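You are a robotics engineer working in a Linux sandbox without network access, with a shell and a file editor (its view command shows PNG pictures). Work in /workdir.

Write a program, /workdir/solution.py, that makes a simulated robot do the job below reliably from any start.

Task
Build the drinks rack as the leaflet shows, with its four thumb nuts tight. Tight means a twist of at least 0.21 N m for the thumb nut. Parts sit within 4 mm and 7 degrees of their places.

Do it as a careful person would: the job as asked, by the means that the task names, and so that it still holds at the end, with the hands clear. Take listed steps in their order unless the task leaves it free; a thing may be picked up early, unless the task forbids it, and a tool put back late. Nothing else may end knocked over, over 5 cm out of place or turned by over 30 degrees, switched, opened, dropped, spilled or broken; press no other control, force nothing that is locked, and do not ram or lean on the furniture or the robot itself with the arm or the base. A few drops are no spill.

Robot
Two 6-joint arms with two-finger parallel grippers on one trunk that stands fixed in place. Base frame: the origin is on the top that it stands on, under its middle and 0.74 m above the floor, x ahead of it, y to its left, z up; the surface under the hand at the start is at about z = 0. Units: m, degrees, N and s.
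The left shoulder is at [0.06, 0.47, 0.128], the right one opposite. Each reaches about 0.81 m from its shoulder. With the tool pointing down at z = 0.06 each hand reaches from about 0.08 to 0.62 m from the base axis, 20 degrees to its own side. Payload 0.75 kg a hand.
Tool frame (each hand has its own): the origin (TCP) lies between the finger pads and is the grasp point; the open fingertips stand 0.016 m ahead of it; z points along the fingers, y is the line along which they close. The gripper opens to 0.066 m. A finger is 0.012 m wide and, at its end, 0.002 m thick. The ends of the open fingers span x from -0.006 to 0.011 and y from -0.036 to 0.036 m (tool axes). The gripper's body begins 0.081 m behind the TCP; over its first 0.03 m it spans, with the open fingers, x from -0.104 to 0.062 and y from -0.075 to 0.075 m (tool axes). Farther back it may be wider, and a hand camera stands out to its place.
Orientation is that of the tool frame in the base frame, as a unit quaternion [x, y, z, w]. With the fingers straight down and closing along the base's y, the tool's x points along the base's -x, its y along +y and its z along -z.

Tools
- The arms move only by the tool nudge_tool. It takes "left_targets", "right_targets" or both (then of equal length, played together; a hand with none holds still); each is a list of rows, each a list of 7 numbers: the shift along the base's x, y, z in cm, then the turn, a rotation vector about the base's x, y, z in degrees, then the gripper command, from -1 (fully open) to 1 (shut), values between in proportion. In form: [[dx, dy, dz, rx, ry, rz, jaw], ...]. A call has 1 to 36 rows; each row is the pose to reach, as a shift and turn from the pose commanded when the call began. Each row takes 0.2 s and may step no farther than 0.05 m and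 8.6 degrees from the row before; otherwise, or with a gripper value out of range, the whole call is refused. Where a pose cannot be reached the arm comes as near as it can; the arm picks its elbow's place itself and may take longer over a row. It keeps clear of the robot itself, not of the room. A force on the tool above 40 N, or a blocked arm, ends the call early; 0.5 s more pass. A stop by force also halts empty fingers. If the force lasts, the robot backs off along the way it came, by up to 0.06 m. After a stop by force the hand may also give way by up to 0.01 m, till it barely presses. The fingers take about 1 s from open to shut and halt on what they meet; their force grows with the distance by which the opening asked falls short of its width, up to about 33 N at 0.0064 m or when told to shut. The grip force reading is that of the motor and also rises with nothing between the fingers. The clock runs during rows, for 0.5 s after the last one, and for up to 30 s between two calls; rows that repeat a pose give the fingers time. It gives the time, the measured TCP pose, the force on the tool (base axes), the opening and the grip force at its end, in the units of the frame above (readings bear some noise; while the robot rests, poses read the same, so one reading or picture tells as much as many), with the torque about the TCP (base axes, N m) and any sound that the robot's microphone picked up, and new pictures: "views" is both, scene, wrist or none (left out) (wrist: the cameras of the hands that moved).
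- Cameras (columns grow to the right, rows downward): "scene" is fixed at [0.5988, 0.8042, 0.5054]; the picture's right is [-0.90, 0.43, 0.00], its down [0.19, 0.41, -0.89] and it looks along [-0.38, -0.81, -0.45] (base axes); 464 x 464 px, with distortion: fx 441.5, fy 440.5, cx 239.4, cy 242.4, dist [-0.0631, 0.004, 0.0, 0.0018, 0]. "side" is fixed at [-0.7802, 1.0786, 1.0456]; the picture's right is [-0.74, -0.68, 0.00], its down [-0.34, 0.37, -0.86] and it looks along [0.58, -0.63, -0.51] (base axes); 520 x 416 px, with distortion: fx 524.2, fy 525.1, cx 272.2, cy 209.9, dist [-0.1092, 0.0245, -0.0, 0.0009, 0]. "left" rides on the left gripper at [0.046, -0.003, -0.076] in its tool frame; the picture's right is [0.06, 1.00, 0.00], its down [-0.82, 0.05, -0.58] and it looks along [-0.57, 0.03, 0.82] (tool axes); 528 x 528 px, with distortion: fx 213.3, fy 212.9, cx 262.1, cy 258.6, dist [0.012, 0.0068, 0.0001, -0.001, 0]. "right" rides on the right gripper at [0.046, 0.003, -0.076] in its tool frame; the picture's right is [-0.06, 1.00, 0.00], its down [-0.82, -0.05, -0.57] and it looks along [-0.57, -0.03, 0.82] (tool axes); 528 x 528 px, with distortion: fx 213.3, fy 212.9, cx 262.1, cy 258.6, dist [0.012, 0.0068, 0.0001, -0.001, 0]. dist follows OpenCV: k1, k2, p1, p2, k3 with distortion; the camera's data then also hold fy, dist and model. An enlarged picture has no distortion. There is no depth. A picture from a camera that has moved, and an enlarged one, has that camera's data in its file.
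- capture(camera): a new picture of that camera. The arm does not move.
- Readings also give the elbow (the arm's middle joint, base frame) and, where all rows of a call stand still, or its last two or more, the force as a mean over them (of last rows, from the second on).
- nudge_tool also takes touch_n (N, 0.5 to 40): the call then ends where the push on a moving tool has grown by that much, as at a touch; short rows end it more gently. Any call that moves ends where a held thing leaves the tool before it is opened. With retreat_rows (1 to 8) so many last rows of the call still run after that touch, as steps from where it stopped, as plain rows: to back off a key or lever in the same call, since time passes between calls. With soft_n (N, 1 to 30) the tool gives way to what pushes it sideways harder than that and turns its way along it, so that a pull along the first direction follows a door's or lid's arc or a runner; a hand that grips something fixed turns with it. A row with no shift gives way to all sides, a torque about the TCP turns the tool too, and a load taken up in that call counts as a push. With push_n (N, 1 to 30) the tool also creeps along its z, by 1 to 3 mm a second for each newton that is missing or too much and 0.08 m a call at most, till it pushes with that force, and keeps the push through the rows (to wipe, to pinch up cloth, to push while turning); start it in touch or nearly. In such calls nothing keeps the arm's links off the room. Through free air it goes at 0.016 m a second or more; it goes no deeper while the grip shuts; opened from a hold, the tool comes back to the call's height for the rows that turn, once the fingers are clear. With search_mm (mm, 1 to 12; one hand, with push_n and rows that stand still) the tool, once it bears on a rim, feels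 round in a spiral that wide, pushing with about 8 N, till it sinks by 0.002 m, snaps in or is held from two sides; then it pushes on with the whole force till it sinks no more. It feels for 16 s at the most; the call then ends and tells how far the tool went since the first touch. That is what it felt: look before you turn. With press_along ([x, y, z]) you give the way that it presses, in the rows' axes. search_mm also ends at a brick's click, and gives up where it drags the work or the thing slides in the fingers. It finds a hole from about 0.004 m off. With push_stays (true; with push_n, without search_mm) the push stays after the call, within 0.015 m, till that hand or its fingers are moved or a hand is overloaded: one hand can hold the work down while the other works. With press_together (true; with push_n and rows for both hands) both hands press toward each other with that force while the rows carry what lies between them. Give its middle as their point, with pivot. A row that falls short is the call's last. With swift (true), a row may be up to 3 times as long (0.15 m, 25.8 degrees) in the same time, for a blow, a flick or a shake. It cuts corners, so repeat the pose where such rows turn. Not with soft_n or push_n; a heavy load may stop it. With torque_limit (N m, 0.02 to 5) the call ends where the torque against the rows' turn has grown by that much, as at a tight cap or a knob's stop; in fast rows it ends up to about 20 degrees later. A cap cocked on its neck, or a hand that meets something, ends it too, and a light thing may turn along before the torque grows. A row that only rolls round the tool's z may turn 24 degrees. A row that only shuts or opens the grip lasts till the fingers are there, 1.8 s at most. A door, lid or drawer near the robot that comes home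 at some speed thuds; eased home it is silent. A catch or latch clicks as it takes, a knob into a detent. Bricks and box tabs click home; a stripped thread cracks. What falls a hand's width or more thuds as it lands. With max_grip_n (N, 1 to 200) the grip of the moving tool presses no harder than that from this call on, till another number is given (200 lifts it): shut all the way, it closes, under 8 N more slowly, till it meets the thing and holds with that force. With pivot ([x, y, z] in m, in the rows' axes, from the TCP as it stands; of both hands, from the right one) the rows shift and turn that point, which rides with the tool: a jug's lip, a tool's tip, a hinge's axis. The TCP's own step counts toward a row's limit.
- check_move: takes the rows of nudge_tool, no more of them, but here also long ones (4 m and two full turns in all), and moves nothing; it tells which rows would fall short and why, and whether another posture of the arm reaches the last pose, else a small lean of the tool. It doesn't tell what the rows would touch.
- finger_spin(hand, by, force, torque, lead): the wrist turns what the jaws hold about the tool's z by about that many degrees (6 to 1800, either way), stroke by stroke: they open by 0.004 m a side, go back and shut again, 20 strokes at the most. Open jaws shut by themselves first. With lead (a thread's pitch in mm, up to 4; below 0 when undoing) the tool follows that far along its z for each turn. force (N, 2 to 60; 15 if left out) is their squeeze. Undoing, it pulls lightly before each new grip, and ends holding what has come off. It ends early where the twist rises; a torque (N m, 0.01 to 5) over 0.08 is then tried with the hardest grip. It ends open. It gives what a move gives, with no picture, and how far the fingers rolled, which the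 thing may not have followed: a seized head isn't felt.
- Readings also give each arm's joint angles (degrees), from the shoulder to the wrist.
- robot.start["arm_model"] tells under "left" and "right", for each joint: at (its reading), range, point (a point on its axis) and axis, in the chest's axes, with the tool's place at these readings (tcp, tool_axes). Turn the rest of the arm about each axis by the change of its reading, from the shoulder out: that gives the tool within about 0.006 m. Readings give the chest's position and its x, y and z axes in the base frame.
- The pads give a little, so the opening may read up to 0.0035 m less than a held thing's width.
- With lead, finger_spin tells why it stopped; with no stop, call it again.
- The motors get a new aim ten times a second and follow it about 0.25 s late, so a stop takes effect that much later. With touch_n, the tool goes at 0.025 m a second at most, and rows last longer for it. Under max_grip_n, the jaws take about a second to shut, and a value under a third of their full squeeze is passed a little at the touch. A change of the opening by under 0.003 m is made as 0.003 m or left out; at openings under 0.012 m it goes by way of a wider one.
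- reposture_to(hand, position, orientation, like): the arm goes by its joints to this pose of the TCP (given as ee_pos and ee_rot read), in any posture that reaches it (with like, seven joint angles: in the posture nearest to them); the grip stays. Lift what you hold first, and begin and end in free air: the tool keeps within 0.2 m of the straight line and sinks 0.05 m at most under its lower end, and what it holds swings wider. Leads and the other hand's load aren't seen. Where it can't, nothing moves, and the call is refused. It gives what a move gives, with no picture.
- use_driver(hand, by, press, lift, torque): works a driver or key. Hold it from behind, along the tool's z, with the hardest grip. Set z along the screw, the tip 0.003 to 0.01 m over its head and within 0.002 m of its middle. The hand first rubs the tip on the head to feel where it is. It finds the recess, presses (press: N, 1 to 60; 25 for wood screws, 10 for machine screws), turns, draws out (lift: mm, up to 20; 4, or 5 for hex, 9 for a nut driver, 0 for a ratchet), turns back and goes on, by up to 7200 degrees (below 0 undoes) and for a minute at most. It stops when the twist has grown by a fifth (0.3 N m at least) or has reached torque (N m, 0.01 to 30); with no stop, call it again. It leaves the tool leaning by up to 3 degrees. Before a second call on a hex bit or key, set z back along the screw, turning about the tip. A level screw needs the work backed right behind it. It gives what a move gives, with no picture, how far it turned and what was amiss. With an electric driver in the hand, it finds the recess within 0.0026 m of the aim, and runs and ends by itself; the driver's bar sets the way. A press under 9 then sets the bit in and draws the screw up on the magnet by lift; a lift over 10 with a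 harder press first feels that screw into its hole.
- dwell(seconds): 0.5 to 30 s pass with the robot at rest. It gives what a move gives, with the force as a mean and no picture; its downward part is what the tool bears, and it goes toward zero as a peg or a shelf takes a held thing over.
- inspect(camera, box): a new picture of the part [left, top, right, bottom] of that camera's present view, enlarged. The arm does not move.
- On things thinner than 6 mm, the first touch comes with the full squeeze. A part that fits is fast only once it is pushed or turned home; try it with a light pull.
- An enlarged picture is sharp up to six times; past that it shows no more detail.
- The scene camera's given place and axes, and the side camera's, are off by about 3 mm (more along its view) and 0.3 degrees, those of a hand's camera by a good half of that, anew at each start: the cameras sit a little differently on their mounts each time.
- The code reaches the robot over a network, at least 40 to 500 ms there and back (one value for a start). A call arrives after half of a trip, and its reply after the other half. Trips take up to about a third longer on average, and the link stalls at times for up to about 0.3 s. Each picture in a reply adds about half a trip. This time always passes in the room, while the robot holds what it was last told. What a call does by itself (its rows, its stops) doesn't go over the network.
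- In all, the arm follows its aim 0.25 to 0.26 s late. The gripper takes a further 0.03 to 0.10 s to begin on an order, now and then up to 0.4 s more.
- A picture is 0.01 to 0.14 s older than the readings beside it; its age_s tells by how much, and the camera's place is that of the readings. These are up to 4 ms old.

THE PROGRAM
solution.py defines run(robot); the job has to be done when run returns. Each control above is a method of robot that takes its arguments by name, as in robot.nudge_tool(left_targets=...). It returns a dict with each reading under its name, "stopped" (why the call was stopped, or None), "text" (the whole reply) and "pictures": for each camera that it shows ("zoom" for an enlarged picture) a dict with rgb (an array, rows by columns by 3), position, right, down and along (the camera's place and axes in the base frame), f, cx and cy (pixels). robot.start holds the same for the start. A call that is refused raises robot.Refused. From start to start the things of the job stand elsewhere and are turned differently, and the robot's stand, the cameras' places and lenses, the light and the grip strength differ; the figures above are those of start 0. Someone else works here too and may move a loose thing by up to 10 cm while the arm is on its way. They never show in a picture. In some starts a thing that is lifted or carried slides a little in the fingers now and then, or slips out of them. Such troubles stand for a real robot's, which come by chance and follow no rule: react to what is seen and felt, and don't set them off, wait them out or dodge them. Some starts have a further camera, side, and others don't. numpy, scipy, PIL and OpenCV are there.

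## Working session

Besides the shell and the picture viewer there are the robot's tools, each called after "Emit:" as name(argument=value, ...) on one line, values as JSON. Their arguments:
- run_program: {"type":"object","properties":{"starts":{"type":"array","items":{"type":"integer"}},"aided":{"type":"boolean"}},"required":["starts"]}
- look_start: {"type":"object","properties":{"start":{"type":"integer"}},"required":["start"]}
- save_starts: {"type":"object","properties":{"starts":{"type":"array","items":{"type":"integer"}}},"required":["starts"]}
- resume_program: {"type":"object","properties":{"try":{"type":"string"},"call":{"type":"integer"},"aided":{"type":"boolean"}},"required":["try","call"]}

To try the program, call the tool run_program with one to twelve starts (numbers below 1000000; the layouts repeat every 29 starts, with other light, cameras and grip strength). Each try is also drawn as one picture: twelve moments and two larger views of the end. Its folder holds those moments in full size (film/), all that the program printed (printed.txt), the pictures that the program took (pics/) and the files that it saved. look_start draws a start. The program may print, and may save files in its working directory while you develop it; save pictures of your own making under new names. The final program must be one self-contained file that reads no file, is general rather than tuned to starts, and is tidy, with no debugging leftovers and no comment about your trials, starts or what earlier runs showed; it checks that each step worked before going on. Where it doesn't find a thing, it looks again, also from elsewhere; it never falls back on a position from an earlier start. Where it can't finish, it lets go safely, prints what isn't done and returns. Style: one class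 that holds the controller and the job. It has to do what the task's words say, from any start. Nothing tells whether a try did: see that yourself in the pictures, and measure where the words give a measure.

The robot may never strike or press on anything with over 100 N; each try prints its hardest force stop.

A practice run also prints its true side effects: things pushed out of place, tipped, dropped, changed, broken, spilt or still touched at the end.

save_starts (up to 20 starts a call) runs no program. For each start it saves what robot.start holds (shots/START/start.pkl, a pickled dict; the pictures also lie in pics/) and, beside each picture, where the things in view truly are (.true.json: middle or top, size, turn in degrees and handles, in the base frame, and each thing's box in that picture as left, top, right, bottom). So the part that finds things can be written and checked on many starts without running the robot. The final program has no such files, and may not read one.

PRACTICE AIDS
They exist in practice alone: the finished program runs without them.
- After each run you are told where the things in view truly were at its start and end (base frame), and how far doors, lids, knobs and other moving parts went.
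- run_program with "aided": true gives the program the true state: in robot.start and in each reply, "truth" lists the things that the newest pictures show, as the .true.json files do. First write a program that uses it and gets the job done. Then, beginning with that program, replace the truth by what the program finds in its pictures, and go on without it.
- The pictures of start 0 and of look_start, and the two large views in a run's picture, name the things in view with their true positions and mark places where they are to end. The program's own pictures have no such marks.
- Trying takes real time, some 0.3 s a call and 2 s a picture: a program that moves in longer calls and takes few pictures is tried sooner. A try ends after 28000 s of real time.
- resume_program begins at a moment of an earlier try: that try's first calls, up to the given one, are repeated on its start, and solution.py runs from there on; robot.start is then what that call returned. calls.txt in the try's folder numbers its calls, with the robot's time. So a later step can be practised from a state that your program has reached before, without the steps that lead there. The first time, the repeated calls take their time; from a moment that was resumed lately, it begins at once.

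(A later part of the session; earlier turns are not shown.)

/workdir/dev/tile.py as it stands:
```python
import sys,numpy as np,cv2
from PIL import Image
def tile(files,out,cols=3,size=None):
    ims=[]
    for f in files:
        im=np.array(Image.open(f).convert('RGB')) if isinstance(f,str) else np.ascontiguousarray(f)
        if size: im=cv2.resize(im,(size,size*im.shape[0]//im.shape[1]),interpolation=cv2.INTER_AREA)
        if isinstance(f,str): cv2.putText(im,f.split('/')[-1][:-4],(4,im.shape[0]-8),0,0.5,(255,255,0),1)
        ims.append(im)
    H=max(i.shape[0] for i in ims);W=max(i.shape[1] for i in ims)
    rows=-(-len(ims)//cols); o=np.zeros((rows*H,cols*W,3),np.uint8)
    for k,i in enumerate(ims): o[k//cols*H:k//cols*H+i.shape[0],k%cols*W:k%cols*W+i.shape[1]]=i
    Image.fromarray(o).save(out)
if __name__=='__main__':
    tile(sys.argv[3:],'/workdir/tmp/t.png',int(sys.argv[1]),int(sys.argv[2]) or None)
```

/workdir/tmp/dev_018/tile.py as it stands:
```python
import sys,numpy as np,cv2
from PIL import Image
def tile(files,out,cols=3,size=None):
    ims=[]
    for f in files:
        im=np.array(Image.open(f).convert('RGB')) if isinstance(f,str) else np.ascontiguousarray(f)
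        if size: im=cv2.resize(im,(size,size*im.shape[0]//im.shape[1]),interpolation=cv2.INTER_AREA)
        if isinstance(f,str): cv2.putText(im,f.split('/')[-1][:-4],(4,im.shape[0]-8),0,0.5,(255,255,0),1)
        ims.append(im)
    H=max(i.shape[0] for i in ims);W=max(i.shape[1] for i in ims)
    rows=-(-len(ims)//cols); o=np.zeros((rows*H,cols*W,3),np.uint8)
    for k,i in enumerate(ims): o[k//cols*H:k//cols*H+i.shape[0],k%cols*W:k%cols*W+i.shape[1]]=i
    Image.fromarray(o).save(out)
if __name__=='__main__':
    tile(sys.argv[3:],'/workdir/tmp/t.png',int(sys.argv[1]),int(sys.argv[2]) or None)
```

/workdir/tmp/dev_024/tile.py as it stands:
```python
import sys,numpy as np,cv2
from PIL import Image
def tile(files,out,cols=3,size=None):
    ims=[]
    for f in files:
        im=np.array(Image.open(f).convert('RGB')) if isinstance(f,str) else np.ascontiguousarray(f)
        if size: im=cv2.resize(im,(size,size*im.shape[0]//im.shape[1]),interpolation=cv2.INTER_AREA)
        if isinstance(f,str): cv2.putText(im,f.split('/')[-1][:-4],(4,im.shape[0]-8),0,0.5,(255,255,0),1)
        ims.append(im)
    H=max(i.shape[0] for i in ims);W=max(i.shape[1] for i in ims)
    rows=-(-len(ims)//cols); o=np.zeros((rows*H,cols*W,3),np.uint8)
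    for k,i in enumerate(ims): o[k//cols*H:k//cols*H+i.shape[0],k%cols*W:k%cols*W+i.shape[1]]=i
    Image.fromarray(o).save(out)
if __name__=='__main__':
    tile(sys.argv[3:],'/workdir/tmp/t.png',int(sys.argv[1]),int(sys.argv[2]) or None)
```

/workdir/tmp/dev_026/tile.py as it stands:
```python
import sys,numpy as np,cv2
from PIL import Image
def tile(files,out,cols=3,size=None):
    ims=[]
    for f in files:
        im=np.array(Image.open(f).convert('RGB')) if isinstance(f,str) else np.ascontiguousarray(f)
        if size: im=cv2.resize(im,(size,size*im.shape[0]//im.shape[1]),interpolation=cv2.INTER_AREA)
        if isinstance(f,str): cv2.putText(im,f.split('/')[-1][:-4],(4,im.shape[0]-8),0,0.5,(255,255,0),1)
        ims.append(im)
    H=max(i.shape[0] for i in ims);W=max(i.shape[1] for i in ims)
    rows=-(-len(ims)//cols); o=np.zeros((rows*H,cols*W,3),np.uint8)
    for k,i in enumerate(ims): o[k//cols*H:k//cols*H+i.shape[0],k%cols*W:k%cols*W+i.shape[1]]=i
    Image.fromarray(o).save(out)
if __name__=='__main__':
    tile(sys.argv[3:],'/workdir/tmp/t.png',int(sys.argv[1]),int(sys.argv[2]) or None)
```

Emit:
resume_program(try="025_start0", call=338, aided=true)

```text
start 0: the program ran to its end; ended at 624 s after 100 calls; force stops 0; side effects: none; picture: runs/028_start0/film.png
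truly, at the start (base frame, m): upper deck middle [0.365, 0.23, 0.015], turned 0.0 degrees; rack post middle [0.495, -0.303, 0.091], turned -90.0 degrees; bay divider middle [0.295, -0.312, 0.033], turned -90.0 degrees; rack post middle [0.495, -0.361, 0.091], turned -90.0 degrees; bay divider middle [0.295, -0.364, 0.033], turned -90.0 degrees; rack post middle [0.495, -0.419, 0.091], turned -90.0 degrees; bay divider middle [0.295, -0.416, 0.033], turned -90.0 degrees; rack post middle [0.495, -0.477, 0.091], turned -90.0 degrees; bay divider middle [0.295, -0.468, 0.033], turned -90.0 degrees; red bay tag middle [0.126, -0.125, 0.015], turned 159.0 degrees; orange bay tag middle [0.482, -0.112, 0.015], turned -145.0 degrees; yellow bay tag middle [0.227, -0.018, 0.015], turned 105.0 degrees; green bay tag middle [0.064, 0.087, 0.015], turned 23.0 degrees; blue bay tag middle [0.51, -0.172, 0.015], turned -69.0 degrees; purple bay tag middle [0.119, -0.259, 0.015], turned 146.0 degrees; drinks sign middle [0.405, -0.39, 0.038], turned -90.0 degrees
truly, at the end (base frame, m): upper deck middle [0.36, -0.065, 0.169], turned -90.0 degrees; rack post middle [0.416, 0.081, 0.101], turned 89.0 degrees; bay divider middle [0.295, -0.312, 0.033], turned -90.0 degrees; rack post middle [0.304, -0.21, 0.101], turned 0.0 degrees; bay divider middle [0.295, -0.364, 0.033], turned -90.0 degrees; rack post middle [0.304, 0.08, 0.101], turned 0.0 degrees; bay divider middle [0.362, -0.108, 0.043], turned -90.0 degrees; rack post middle [0.416, -0.21, 0.101], turned -90.0 degrees; bay divider middle [0.362, -0.022, 0.043], turned -90.0 degrees; red bay tag middle [0.126, -0.125, 0.015], turned 159.0 degrees; orange bay tag middle [0.482, -0.112, 0.015], turned -145.0 degrees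; yellow bay tag middle [0.227, -0.018, 0.015], turned 105.0 degrees; green bay tag middle [0.297, 0.021, 0.033], turned 90.0 degrees; blue bay tag middle [0.297, -0.065, 0.033], turned -89.0 degrees; purple bay tag middle [0.297, -0.151, 0.033], turned 90.0 degrees; drinks sign middle [0.405, -0.39, 0.038], turned -90.0 degrees
```

```bash
cd /workdir; cut -c1-150 runs/028_start0/out.txt | tail -n +17; python3 dev/tile.py 6 215 runs/028_start0/p{03,05,06,07,08,09,10,11,12,13,14,15,16,17,18,19,20,21}.png
```

```text
 543.7 #29   pic108 left deck score 0.78 n 554 surprise 1.7 [-0.84 -0.13 -0.37  0.01 -0.02 -0.05] 
 543.7 #30   pic109 left nut score 0.78 n 175 surprise 0.3 [-0.   -0.01 -0.24 -0.59  0.06 -0.06] 
 543.7 #30   pic109 left nut score 0.78 n 175 surprise 1.6 [-0.    3.4  -5.13 -0.64  0.07 -0.06] 
 543.7 #30   in hand [-0.8   0.18 -0.54  0.05 -0.75 -0.41]
 543.7 #30   short [ 0.7   0.39 -2.03 -0.41  0.22  0.15]
 549.3 #34   pic110 left deck score 0.44 n 333 surprise 3.0 [ 0.72 -1.1   0.51 -0.18 -0.11 -0.07] REJECT
 549.3 #34   pic110 left nut score 0.85 n 150 surprise 2.0 [ 0.82 -1.68  1.46 -0.53 -0.29 -0.28] 
 549.3 #34   placed [ 0.17  0.79 -1.5  -0.58 -0.12 -0.01]
 557.8 #36    P 1 [ 0.57 -0.39 47.21] -147 0.0528 [-4.  4. -3.]
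 560.1 #39    P 2 [-0.84  1.05 20.77] -148 0.0528 [ 6. -7.  2.]
 560.1 #42   pic111 left nut score 0.61 n 200 surprise 1.2 [-0.76  0.75 -0.01 -0.55 -0.11 -0.05] 
 562.2 #43    P 3 [-0.33 -0.4  12.37] -147 0.0528 [ 3. -3.  2.]
 563.8 #46    P 4 [ 0.34  0.63 11.37] -148 0.0528 [ 6. -7.  2.]
 565.4 #49    P 5 [-0.21  1.35  4.22] -148 0.0528 [-6.  5. -3.]
 567.2 #52    P 6 [ 1.94  0.96 17.12] -148 0.0528 [ 4. -2. -1.]
 569.8 #55    P 7 [ 1.17  1.38 18.63] -148 0.0261 [-3.  2.  0.]
 569.8 #57   SCREW height 4.75 miss [ 0.62  0.92  9.34 -0.53 -0.71  0.36] 0.0261 32.8
 571.6 #58    P 8 [ 0.58  1.48 20.32] -136 0.0261 [-3.  3. -1.]
 571.6 #60     twist 12 -0.0 0.0261 [-3.  3. -1.] 0.07
 583.1 #62    P 9 [ 1.74  2.27 21.73] 145 0.0264 [-4.  4. -2.]
 583.1 #64     twist 293 -0.025 0.0264 [-4.  4. -2.] 0.045
 585.7 #65    P 10 [ 1.31  1.73 22.02] 145 0.0522 [-1.  2. -1.]
 587.5 #68    P 11 [ 1.44  1.81 33.81] 145 0.0522 [-5.  6. -3.]
 597.2 #72    P 12 [-0.09 -1.07 31.62] -145 0.0522 [ 4. -5.  2.]
 597.2 #75   pic112 left nut score 0.65 n 194 surprise 1.4 [-0.99  0.7  -0.16 -0.17  0.1  -0.03] 
 600.0 #76    P 13 [ 0.47  0.04 13.45] -148 0.0522 [ 6. -7.  2.]
 601.8 #79    P 14 [ 1.03  0.8  13.05] -148 0.0522 [ 4. -6.  2.]
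 603.5 #82    P 15 [1.95 0.96 3.71] -148 0.0522 [-1. -0.  1.]
 605.3 #85    P 16 [0.7  1.6  4.33] -148 0.0522 [ 1. -2. -1.]
 607.9 #88    P 17 [1.34 0.95 7.19] -148 0.0267 [-0. -0.  0.]
 607.9 #90   SCREW height 4.25 miss [ 0.15 -0.13 -1.64  0.2   0.19  0.07] 0.0267 32.8
 609.7 #91    P 18 [1.14 0.86 7.29] -136 0.0267 [ 1. -2. -0.]
 609.7 #93     twist 12 -0.005 0.0267 [ 1. -2. -0.] 0.045
 621.2 #95    P 19 [1.87 0.69 6.96] 145 0.0267 [ 0. -1. -1.]
 621.2 #97     twist 293 0.0 0.0267 [ 0. -1. -1.] 0.07
 623.8 #98    P 20 [ 2.3  -0.15  6.95] 145 0.0519 [ 4. -4.  2.]Traceback (most recent call last):
  File "/workdir/dev/tile.py", line 15, in <module>
    tile(sys.argv[3:],'/workdir/tmp/t.png',int(sys.argv[1]),int(sys.argv[2]) or None)
    ~~~~^^^^^^^^^^^^^^^^^^^^^^^^^^^^^^^^^^^^^^^^^^^^^^^^^^^^^^^^^^^^^^^^^^^^^^^^^^^^^
  File "/workdir/dev/tile.py", line 6, in tile
    im=np.array(Image.open(f).convert('RGB')) if isinstance(f,str) else np.ascontiguousarray(f)
                ~~~~~~~~~~^^^
    fp = builtins.open(filename, "rb")
FileNotFoundError: [Errno 2] No such file or directory: 'runs/028_start0/p21.png'
```

View /workdir/tmp/t.png

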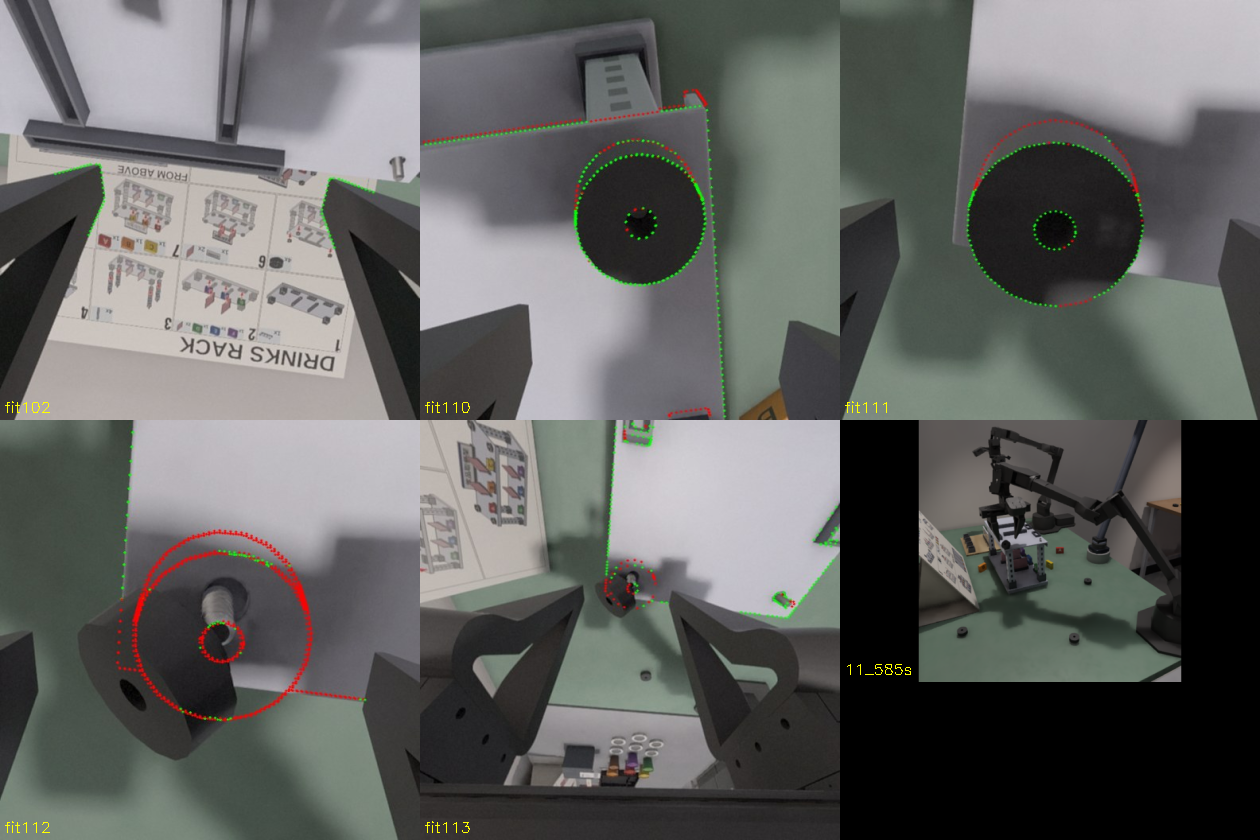

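```bash
cd /workdir/dev; wc -l *.py; cat core.py
```

```text
    21 arm.py
    26 build.py
    19 cal1.py
    14 cal2.py
    19 cal3.py
    45 cal4.py
     9 cal5.py
   333 core.py
    75 devlog.py
     4 ed.py
    28 explib.py
    22 fake.py
    17 fr.py
    43 geo.py
     7 geo2.py
     7 geo3.py
   121 geom.py
   113 job.py
    18 kin.py
    33 models.py
    15 montage.py
    19 ov.py
   274 plan.py
    32 rs.py
    25 rs2.py
   227 search.py
   100 shapes.py
   182 sight.py
    72 sim.py
   348 skills.py
    15 slides.py
    18 t1.py
    13 tab.py
    15 tile.py
    26 tp.py
   148 vis.py
  2503 total
from sight import *

# ---------------------------------------------------------------- the arms' figures

JOINT_LOW = np.array([-150, -60, -69, -140, 14, -168]) * DEG
JOINT_HIGH = np.array([150, 66, 80, 140, 122, 168]) * DEG
STIFFNESS = np.array([43, 265, 227, 10.4, 37, 10.4])
FULL_OPEN = .066
# What is estimated for each arm: joint offsets, the stand's place, the camera's mount, and
# joint offsets that hold only near the present posture.
OFFSET, STAND, MOUNT, LOCAL = slice(0, 6), slice(6, 12), slice(12, 18), slice(18, 24)
ARM_DOUBT = np.r_[np.array([1, 1, 1, 2.5, 2.5, 2.5]) * DEG, [5 * MM, 4 * MM, 2 * MM], [.35 * DEG] * 3,
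                  [2 * MM] * 3, [.2 * DEG] * 3, np.array([.04, .04, .05, .12, .12, .12]) * DEG]
# A joint trails its command by: bias + direction * (friction + rubbing * |torque|) + give * torque.
TRAIL = np.array([[0, .26, 0, 0], [0, .15, .08, 0], [0, .35, 0, 0], [0, .13, 0, 0], [0, .1, 0, 0], [0, .28, 0, 0]]) * DEG
TRAIL_DOUBT = np.array([[.1, .1, 0, 0], [.6, .12, .03, .15], [.5, .1, 0, .1], [.3, .06, 0, 1], [.3, .06, 0, .6],
                        [.1, .1, 0, 0]]) * DEG


def doubts(across, height, tilt, yaw):
    """Standard deviations of a pose, given in mm and degrees."""
    return np.array([across * MM, across * MM, height * MM, tilt * DEG, tilt * DEG, yaw * DEG])


def carry_over(T, centre):
    """Turns a small twist in the frame T into a twist about centre in the outer frame."""
    R, A = T[:3, :3], np.zeros((6, 6))
    A[:3, :3] = A[3:, 3:] = R
    A[:3, 3:] = np.cross(R.T, centre - T[:3, 3]).T
    return A


class Core:
    def wake_up(self, robot):
        self.robot = robot
        self.everything = []
        self.doubt = np.zeros((0, 0))
        self.left, self.right = self.arms = [self.new_arm(name) for name in ('left', 'right')]
        self.take_readings(robot.start)
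        for arm in self.arms:
            picture = robot.start['pictures'][arm.name]
            arm.mount = inverse(pose(arm.shoulder) @ links(arm.q)[6]) @ self.camera_pose(picture)
            arm.lens = Record(f=picture['f'], centre=np.array([picture['cx'], picture['cy']]),
                              size=len(picture['rgb']))
            arm.seen_at = arm.q

    def log(self, *a):
        pass

    # ------------------------------------------------------------ what is believed

    def new_states(self, deviations):
        start = len(self.doubt)
        self.doubt = np.pad(self.doubt, (0, len(deviations)))
        self.doubt[start:, start:] = np.diag(deviations ** 2)
        return np.arange(start, len(self.doubt))

    def new_arm(self, name):
        start = self.robot.start
        shoulder = np.add(start['chest position'], start['arm_model'][name]['point'][1])
        return Record(name=name, kind='arm', shoulder=shoulder, shape=SHAPES['grasp'], T=None, aim=None, lost=True,
                      errors=np.zeros(len(ARM_DOUBT)), states=self.new_states(ARM_DOUBT), opening=FULL_OPEN,
                      fingers_seen=False, light=0., idle=[.07], trail=TRAIL.copy(),
                      trail_doubt=np.array([np.diag(row ** 2) for row in TRAIL_DOUBT]))

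    def new_thing(self, kind, T=None, deviations=np.zeros(6), parent=None):
        thing = Record(kind=kind, shape=SHAPES[kind], states=self.new_states(np.zeros(6)), parent=None, T=None, last=None)
        self.everything.append(thing)
        if T is not None:
            self.believe(thing, T, deviations, parent)
        return thing

    @property
    def things(self):
        """The things whose place is known."""
        return [thing for thing in self.everything if self.known(thing)]

    def known(self, thing):
        return thing is None or thing.kind == 'arm' or thing.T is not None and self.known(thing.parent)

    def believe(self, thing, T, deviations, parent=None, frame=None):
        """Sets a thing at T in its parent, forgetting what was known of its pose."""
        thing.T, thing.parent = T, parent
        self.doubt[thing.states] = self.doubt[:, thing.states] = 0
        self.loosen(thing, deviations, frame)

    def loosen(self, thing, deviations, frame=None):
        """Adds to the doubt on a thing's pose; the deviations hold in frame (the parent's axes at the thing)."""
        A = carry_over(inverse(thing.T) @ (pose(thing.T[:3, 3]) if frame is None else frame), np.zeros(3))
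        self.doubt[np.ix_(thing.states, thing.states)] += A * deviations ** 2 @ A.T

    def lose(self, thing):
        thing.last, thing.T, thing.parent = self.where(thing)[:3, 3], None, None

    def held(self, arm):
        return next((thing for thing in self.things if thing.parent is arm), None)

    @staticmethod
    def holds(arm):
        return max(arm.grip.width - 4.5 * MM, MM) < arm.width < arm.grip.width + 3 * MM

    def where(self, thing):
        if thing is None:
            return np.eye(4)
        return self.frames(thing, thing.q)[6] if thing.kind == 'arm' else self.where(thing.parent) @ thing.T

    def family(self, thing):
        """The thing with all that stands on it, or an arm with what it holds."""
        return [thing] + [t for child in self.things if child.parent is thing for t in self.family(child)]

    def stand(self, arm):
        return pose(arm.shoulder) @ twist(arm.errors[STAND])

    def frames(self, arm, q):
        """Where the links and the tool truly are when the joints read q."""
        return self.stand(arm) @ np.array(links(q + arm.errors[OFFSET] + arm.errors[LOCAL]))

    def posture(self, arm, T, margin=0.):
        """The joint readings that truly bring the tool to T, or None if it is out of reach."""
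        q = joints_for(inverse(self.stand(arm)) @ T)
        if q is not None:
            q = q - arm.errors[OFFSET] - arm.errors[LOCAL]
            if (q > JOINT_LOW + margin).all() and (q < JOINT_HIGH - margin).all():
                return q
        return None

    def sensitivity(self, thing, centre):
        """How a thing or a tool moves (a twist about centre) with each of the estimated figures."""
        J = np.zeros((6, len(self.doubt)))
        while thing is not None and thing.kind != 'arm':
            J[:, thing.states] = carry_over(self.where(thing), centre)
            thing = thing.parent
        if thing is not None:
            joints = np.array([carry_over(T, centre)[:, 3 + axis]
                               for T, axis in zip(self.frames(thing, thing.q), JOINT_AXES)]).T
            J[:, thing.states[OFFSET]] = J[:, thing.states[LOCAL]] = joints
            J[:, thing.states[STAND]] = carry_over(self.stand(thing), centre)
        return J

    # ------------------------------------------------------------ seeing

    @staticmethod
    def camera_pose(picture):
        U, _, V = np.linalg.svd(np.c_[picture['right'], picture['down'], picture['along']])
        return pose(picture['position'], U @ V)

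    def camera(self, arm, tool=None):
        return (self.where(arm) if tool is None else tool) @ arm.mount @ twist(arm.errors[MOUNT])

    def photograph(self, arm, points=None, border=.012):
        """A picture of the hand's camera, enlarged to show the given points."""
        size = arm.lens.size
        box = [0, 0, size, size]
        if points is not None:
            points = apply(inverse(self.camera(arm)), points)
            points[:, 2] = np.maximum(points[:, 2], .02)
            pixels, extra = project(arm.lens, points), arm.lens.f * border / points[:, 2:]
            low, high = np.clip((pixels - extra).min(0), 0, size), np.clip((pixels + extra).max(0), 0, size)
            side = int(np.clip((high - low).max(), size / 4, size))
            corner = np.clip((low + high - side) / 2, 0, size - side).astype(int)
            box = [*corner.tolist(), *(corner + side).tolist()]
        picture = self.robot.inspect(camera=arm.name, box=box)['pictures']['zoom']
        q = joints_for(pose(-arm.shoulder) @ self.camera_pose(picture) @ inverse(arm.mount))
        arm.q = arm.q if q is None else q
        for each in self.arms:
            self.fade(each)
        view = Record(arm=arm, f=picture['f'], centre=np.array([picture['cx'], picture['cy']]),
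                      size=np.array(picture['rgb'].shape[1::-1]), up=self.camera(arm)[2, :3],
                      image=cv2.GaussianBlur(picture['rgb'].astype(np.float32), (0, 0), .6) + 8)
        self.log('picture', view, picture)
        return view

    def fade(self, arm):
        """Forgets the local joint offsets as far as the arm has moved since the last picture."""
        keep, local = np.exp(-np.abs(arm.q - arm.seen_at).sum() / .5), arm.states[LOCAL]
        arm.seen_at = arm.q
        arm.errors[LOCAL] *= keep
        self.doubt[local] *= keep
        self.doubt[:, local] *= keep
        self.doubt[local, local] += (1 - keep ** 2) * ARM_DOUBT[LOCAL] ** 2

    def other(self, arm):
        return self.right if arm is self.left else self.left

    def scene(self, arm, tool=None):
        """All known shapes in the frame of this hand's camera: the things first, then its own fingers."""
        other, tool = self.other(arm), self.where(arm) if tool is None else tool
        shapes = [(thing.shape, self.where(thing)) for thing in self.things]
        shapes += [(FINGERS[side], T @ pose((0, side * hand.width / 2, 0)))
                   for hand, T in ((arm, tool), (other, self.where(other))) for side in (-1, 1)]
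        shapes += [(SHAPES['table'], np.eye(4)), (SHAPES['hand'], self.where(other))]
        to_camera = inverse(self.camera(arm, tool))
        return [(form, to_camera @ T) for form, T in shapes]

    def compare(self, view, thing):
        """Matches a thing with what stands on it, or the hand's own fingertips, to the picture."""
        arm, camera = view.arm, self.camera(view.arm)
        centre = apply(self.where(thing), (thing.shape.low + thing.shape.high) / 2)
        J = self.sensitivity(thing, centre) - self.sensitivity(arm, centre)
        J[:, arm.states[MOUNT]] -= carry_over(camera, centre)
        J = carry_over(pose(axes=camera[:3, :3].T), np.zeros(3)) @ J
        doubt = J @ self.doubt @ J.T + np.diag(doubts(.15, .25, .08, .08) ** 2)
        group = self.family(thing)
        which = [k for k, t in enumerate(self.things + [arm, arm]) if any(t is member for member in group)]
        fit = match(view, self.scene(arm), which, apply(inverse(camera), centre), doubt)
        fit.J, fit.doubt, fit.T = J, doubt, thing.T
        fit.surprise = np.sqrt(fit.step @ np.linalg.solve(doubt, fit.step))
        return fit

    def accept(self, fit):
        """Corrects all beliefs by a match."""
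        prior = np.linalg.inv(fit.doubt)
        gain = self.doubt @ fit.J.T @ prior
        self.doubt -= gain @ (fit.doubt - np.linalg.inv(fit.information + prior)) @ gain.T
        self.doubt = (self.doubt + self.doubt.T) / 2
        change = gain @ fit.step
        for arm in self.arms:
            arm.errors += change[arm.states]
        for thing in self.things:
            thing.T = thing.T @ twist(change[thing.states])

    def measure(self, view, thing, guesses=(), least=.6, count=12, enough=1.):
        """Looks for a thing where it is believed to be, and at the guesses. True if the picture shows it."""
        believed, best, thing.astray = thing.T, None, True
        for thing.T in (believed, *guesses):
            fit = self.compare(view, thing)
            fit.good = fit.score > least and fit.count >= count and fit.surprise < 6
            thing.astray &= fit.score < .35 and fit.count >= count
            self.log('measure', view, thing, fit)
            if fit.good and (best is None or fit.score > best.score + .02):
                best = fit
                if fit.score > enough:
                    break
        thing.T = believed if best is None else best.T
        if best is not None:
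            self.accept(best)
        return best is not None

    # ------------------------------------------------------------ moving

    def take_readings(self, reply):
        for arm in self.arms:
            axes = Rotation.from_quat(reply[arm.name + '_ee_rot']).as_matrix()
            q = joints_for(pose(np.array(reply[arm.name + '_ee_pos']) - arm.shoulder, axes))
            arm.q = arm.q if q is None else q
            arm.width = reply[arm.name + '_gripper_width']
            arm.squeeze = reply[arm.name + '_finger_force']
        self.reply = reply

    def reposture(self, arm, q):
        """Goes to q by an absolute command, after which the commanded pose is known again."""
        T = pose(arm.shoulder) @ links(q)[6]
        mirror = -1 if arm is self.left else 1
        like = np.array([mirror * q[0], q[1], 0, q[2] + np.pi / 2, mirror * q[3], q[4], mirror * q[5]]) / DEG
        self.take_readings(self.robot.reposture_to(
            hand=arm.name, position=T[:3, 3].tolist(), orientation=Rotation.from_matrix(T[:3, :3]).as_quat().tolist(),
            like=like.tolist()))
        arm.aim, arm.lost = q, False

    @staticmethod
    def trail_terms(q, direction):
        torque = gravity(q)
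        return np.c_[np.ones(6), direction, direction * np.abs(torque), torque - [0, 3, 3.8, 0, 0, 0]]

    def resting_aim(self, arm):
        """The command that holds the arm where it is."""
        return arm.q + (arm.trail * self.trail_terms(arm.q, np.zeros(6))).sum(1)

    def play(self, arm, aims, **options):
        """Sends the commanded postures as rows. False if the arm was stopped on its way."""
        if arm.aim is None:
            arm.aim, arm.lost = self.resting_aim(arm), True
        rows, last = [], arm.aim
        for aim in aims:
            count, widest = 1, 8 * DEG if (aim - last)[:5].any() else 22 * DEG
            while True:
                poses = [links(last + (aim - last) * k / count)[6] for k in range(count + 1)]
                steps = np.array([np.r_[(b - a)[:3, 3], turn_of(b @ inverse(a))] for a, b in zip(poses, poses[1:])])
                size = max(np.linalg.norm(steps[:, :3], axis=1).max() / .045,
                           np.linalg.norm(steps[:, 3:], axis=1).max() / widest)
                if size < 1:
                    break
                count = int(count * size) + 1
            rows += [last + (aim - last) * (k + 1) / count for k in range(count)]
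            last = aim
        while rows:
            origin, targets = links(arm.aim)[6], []
            for q in rows[:36]:
                T = links(q)[6]
                rotation = turn_of(T @ inverse(origin)) / DEG
                if np.linalg.norm(rotation) > 160:
                    break
                targets.append([*(100 * (T - origin)[:3, 3]).tolist(), *rotation.tolist(),
                                1 - 2 * arm.opening / FULL_OPEN])
            reply = self.robot.nudge_tool(**{arm.name + '_targets': targets}, views='none', **options)
            self.take_readings(reply)
            arm.aim, rows = rows[len(targets) - 1], rows[len(targets):]
            self.log('reply', arm, reply)
            arm.stop = reply['stopped'] or ('out of reach' if 'out of reach' in reply['text'] else '')
            if arm.stop:
                arm.aim = None
                self.take_readings(self.robot.dwell(seconds=1))
            thing = self.held(arm)
            if thing is not None and not self.holds(arm):
                self.lose(thing)
                raise RuntimeError(f'the {thing.kind} slipped out of the fingers')
            if arm.stop:
                return False
        return True

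    def follow(self, arm, path, push=None, free=True, **options):
        """Moves through the postures of path, leading each joint by what it is expected to trail.

        With push, the tool presses with that force at the end."""
        start, last, aims, direction = arm.q, arm.q, [], np.zeros(6)
        for q in path:
            direction = np.clip(direction + (q - last) / (.04 * DEG), -1, 1)
            terms, last = self.trail_terms(q, direction), q
            aims.append(q + (arm.trail * terms).sum(1))
        if push is not None:
            lead = jacobian(last)[:3].T @ push / STIFFNESS
            aims += [aims[-1] + lead * share for share in (.5, 1, 1)]
        if not self.play(arm, aims, **options):
            return False
        if free and push is None:
            self.log('trail', arm, last, direction)
            for j in np.flatnonzero(np.abs(direction) == 1):
                doubt = arm.trail_doubt[j]
                doubt[0, 0] += (.04 * DEG) ** 2 + (.25 * DEG) ** 2 * min(np.abs(last - start).sum(), 1)
                gain = doubt @ terms[j] / (terms[j] @ doubt @ terms[j] + (.1 * DEG) ** 2)
                arm.trail[j] += gain * np.clip(last[j] - arm.q[j], -3 * DEG, 3 * DEG)
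                doubt -= np.outer(gain, terms[j] @ doubt)
        return True
```

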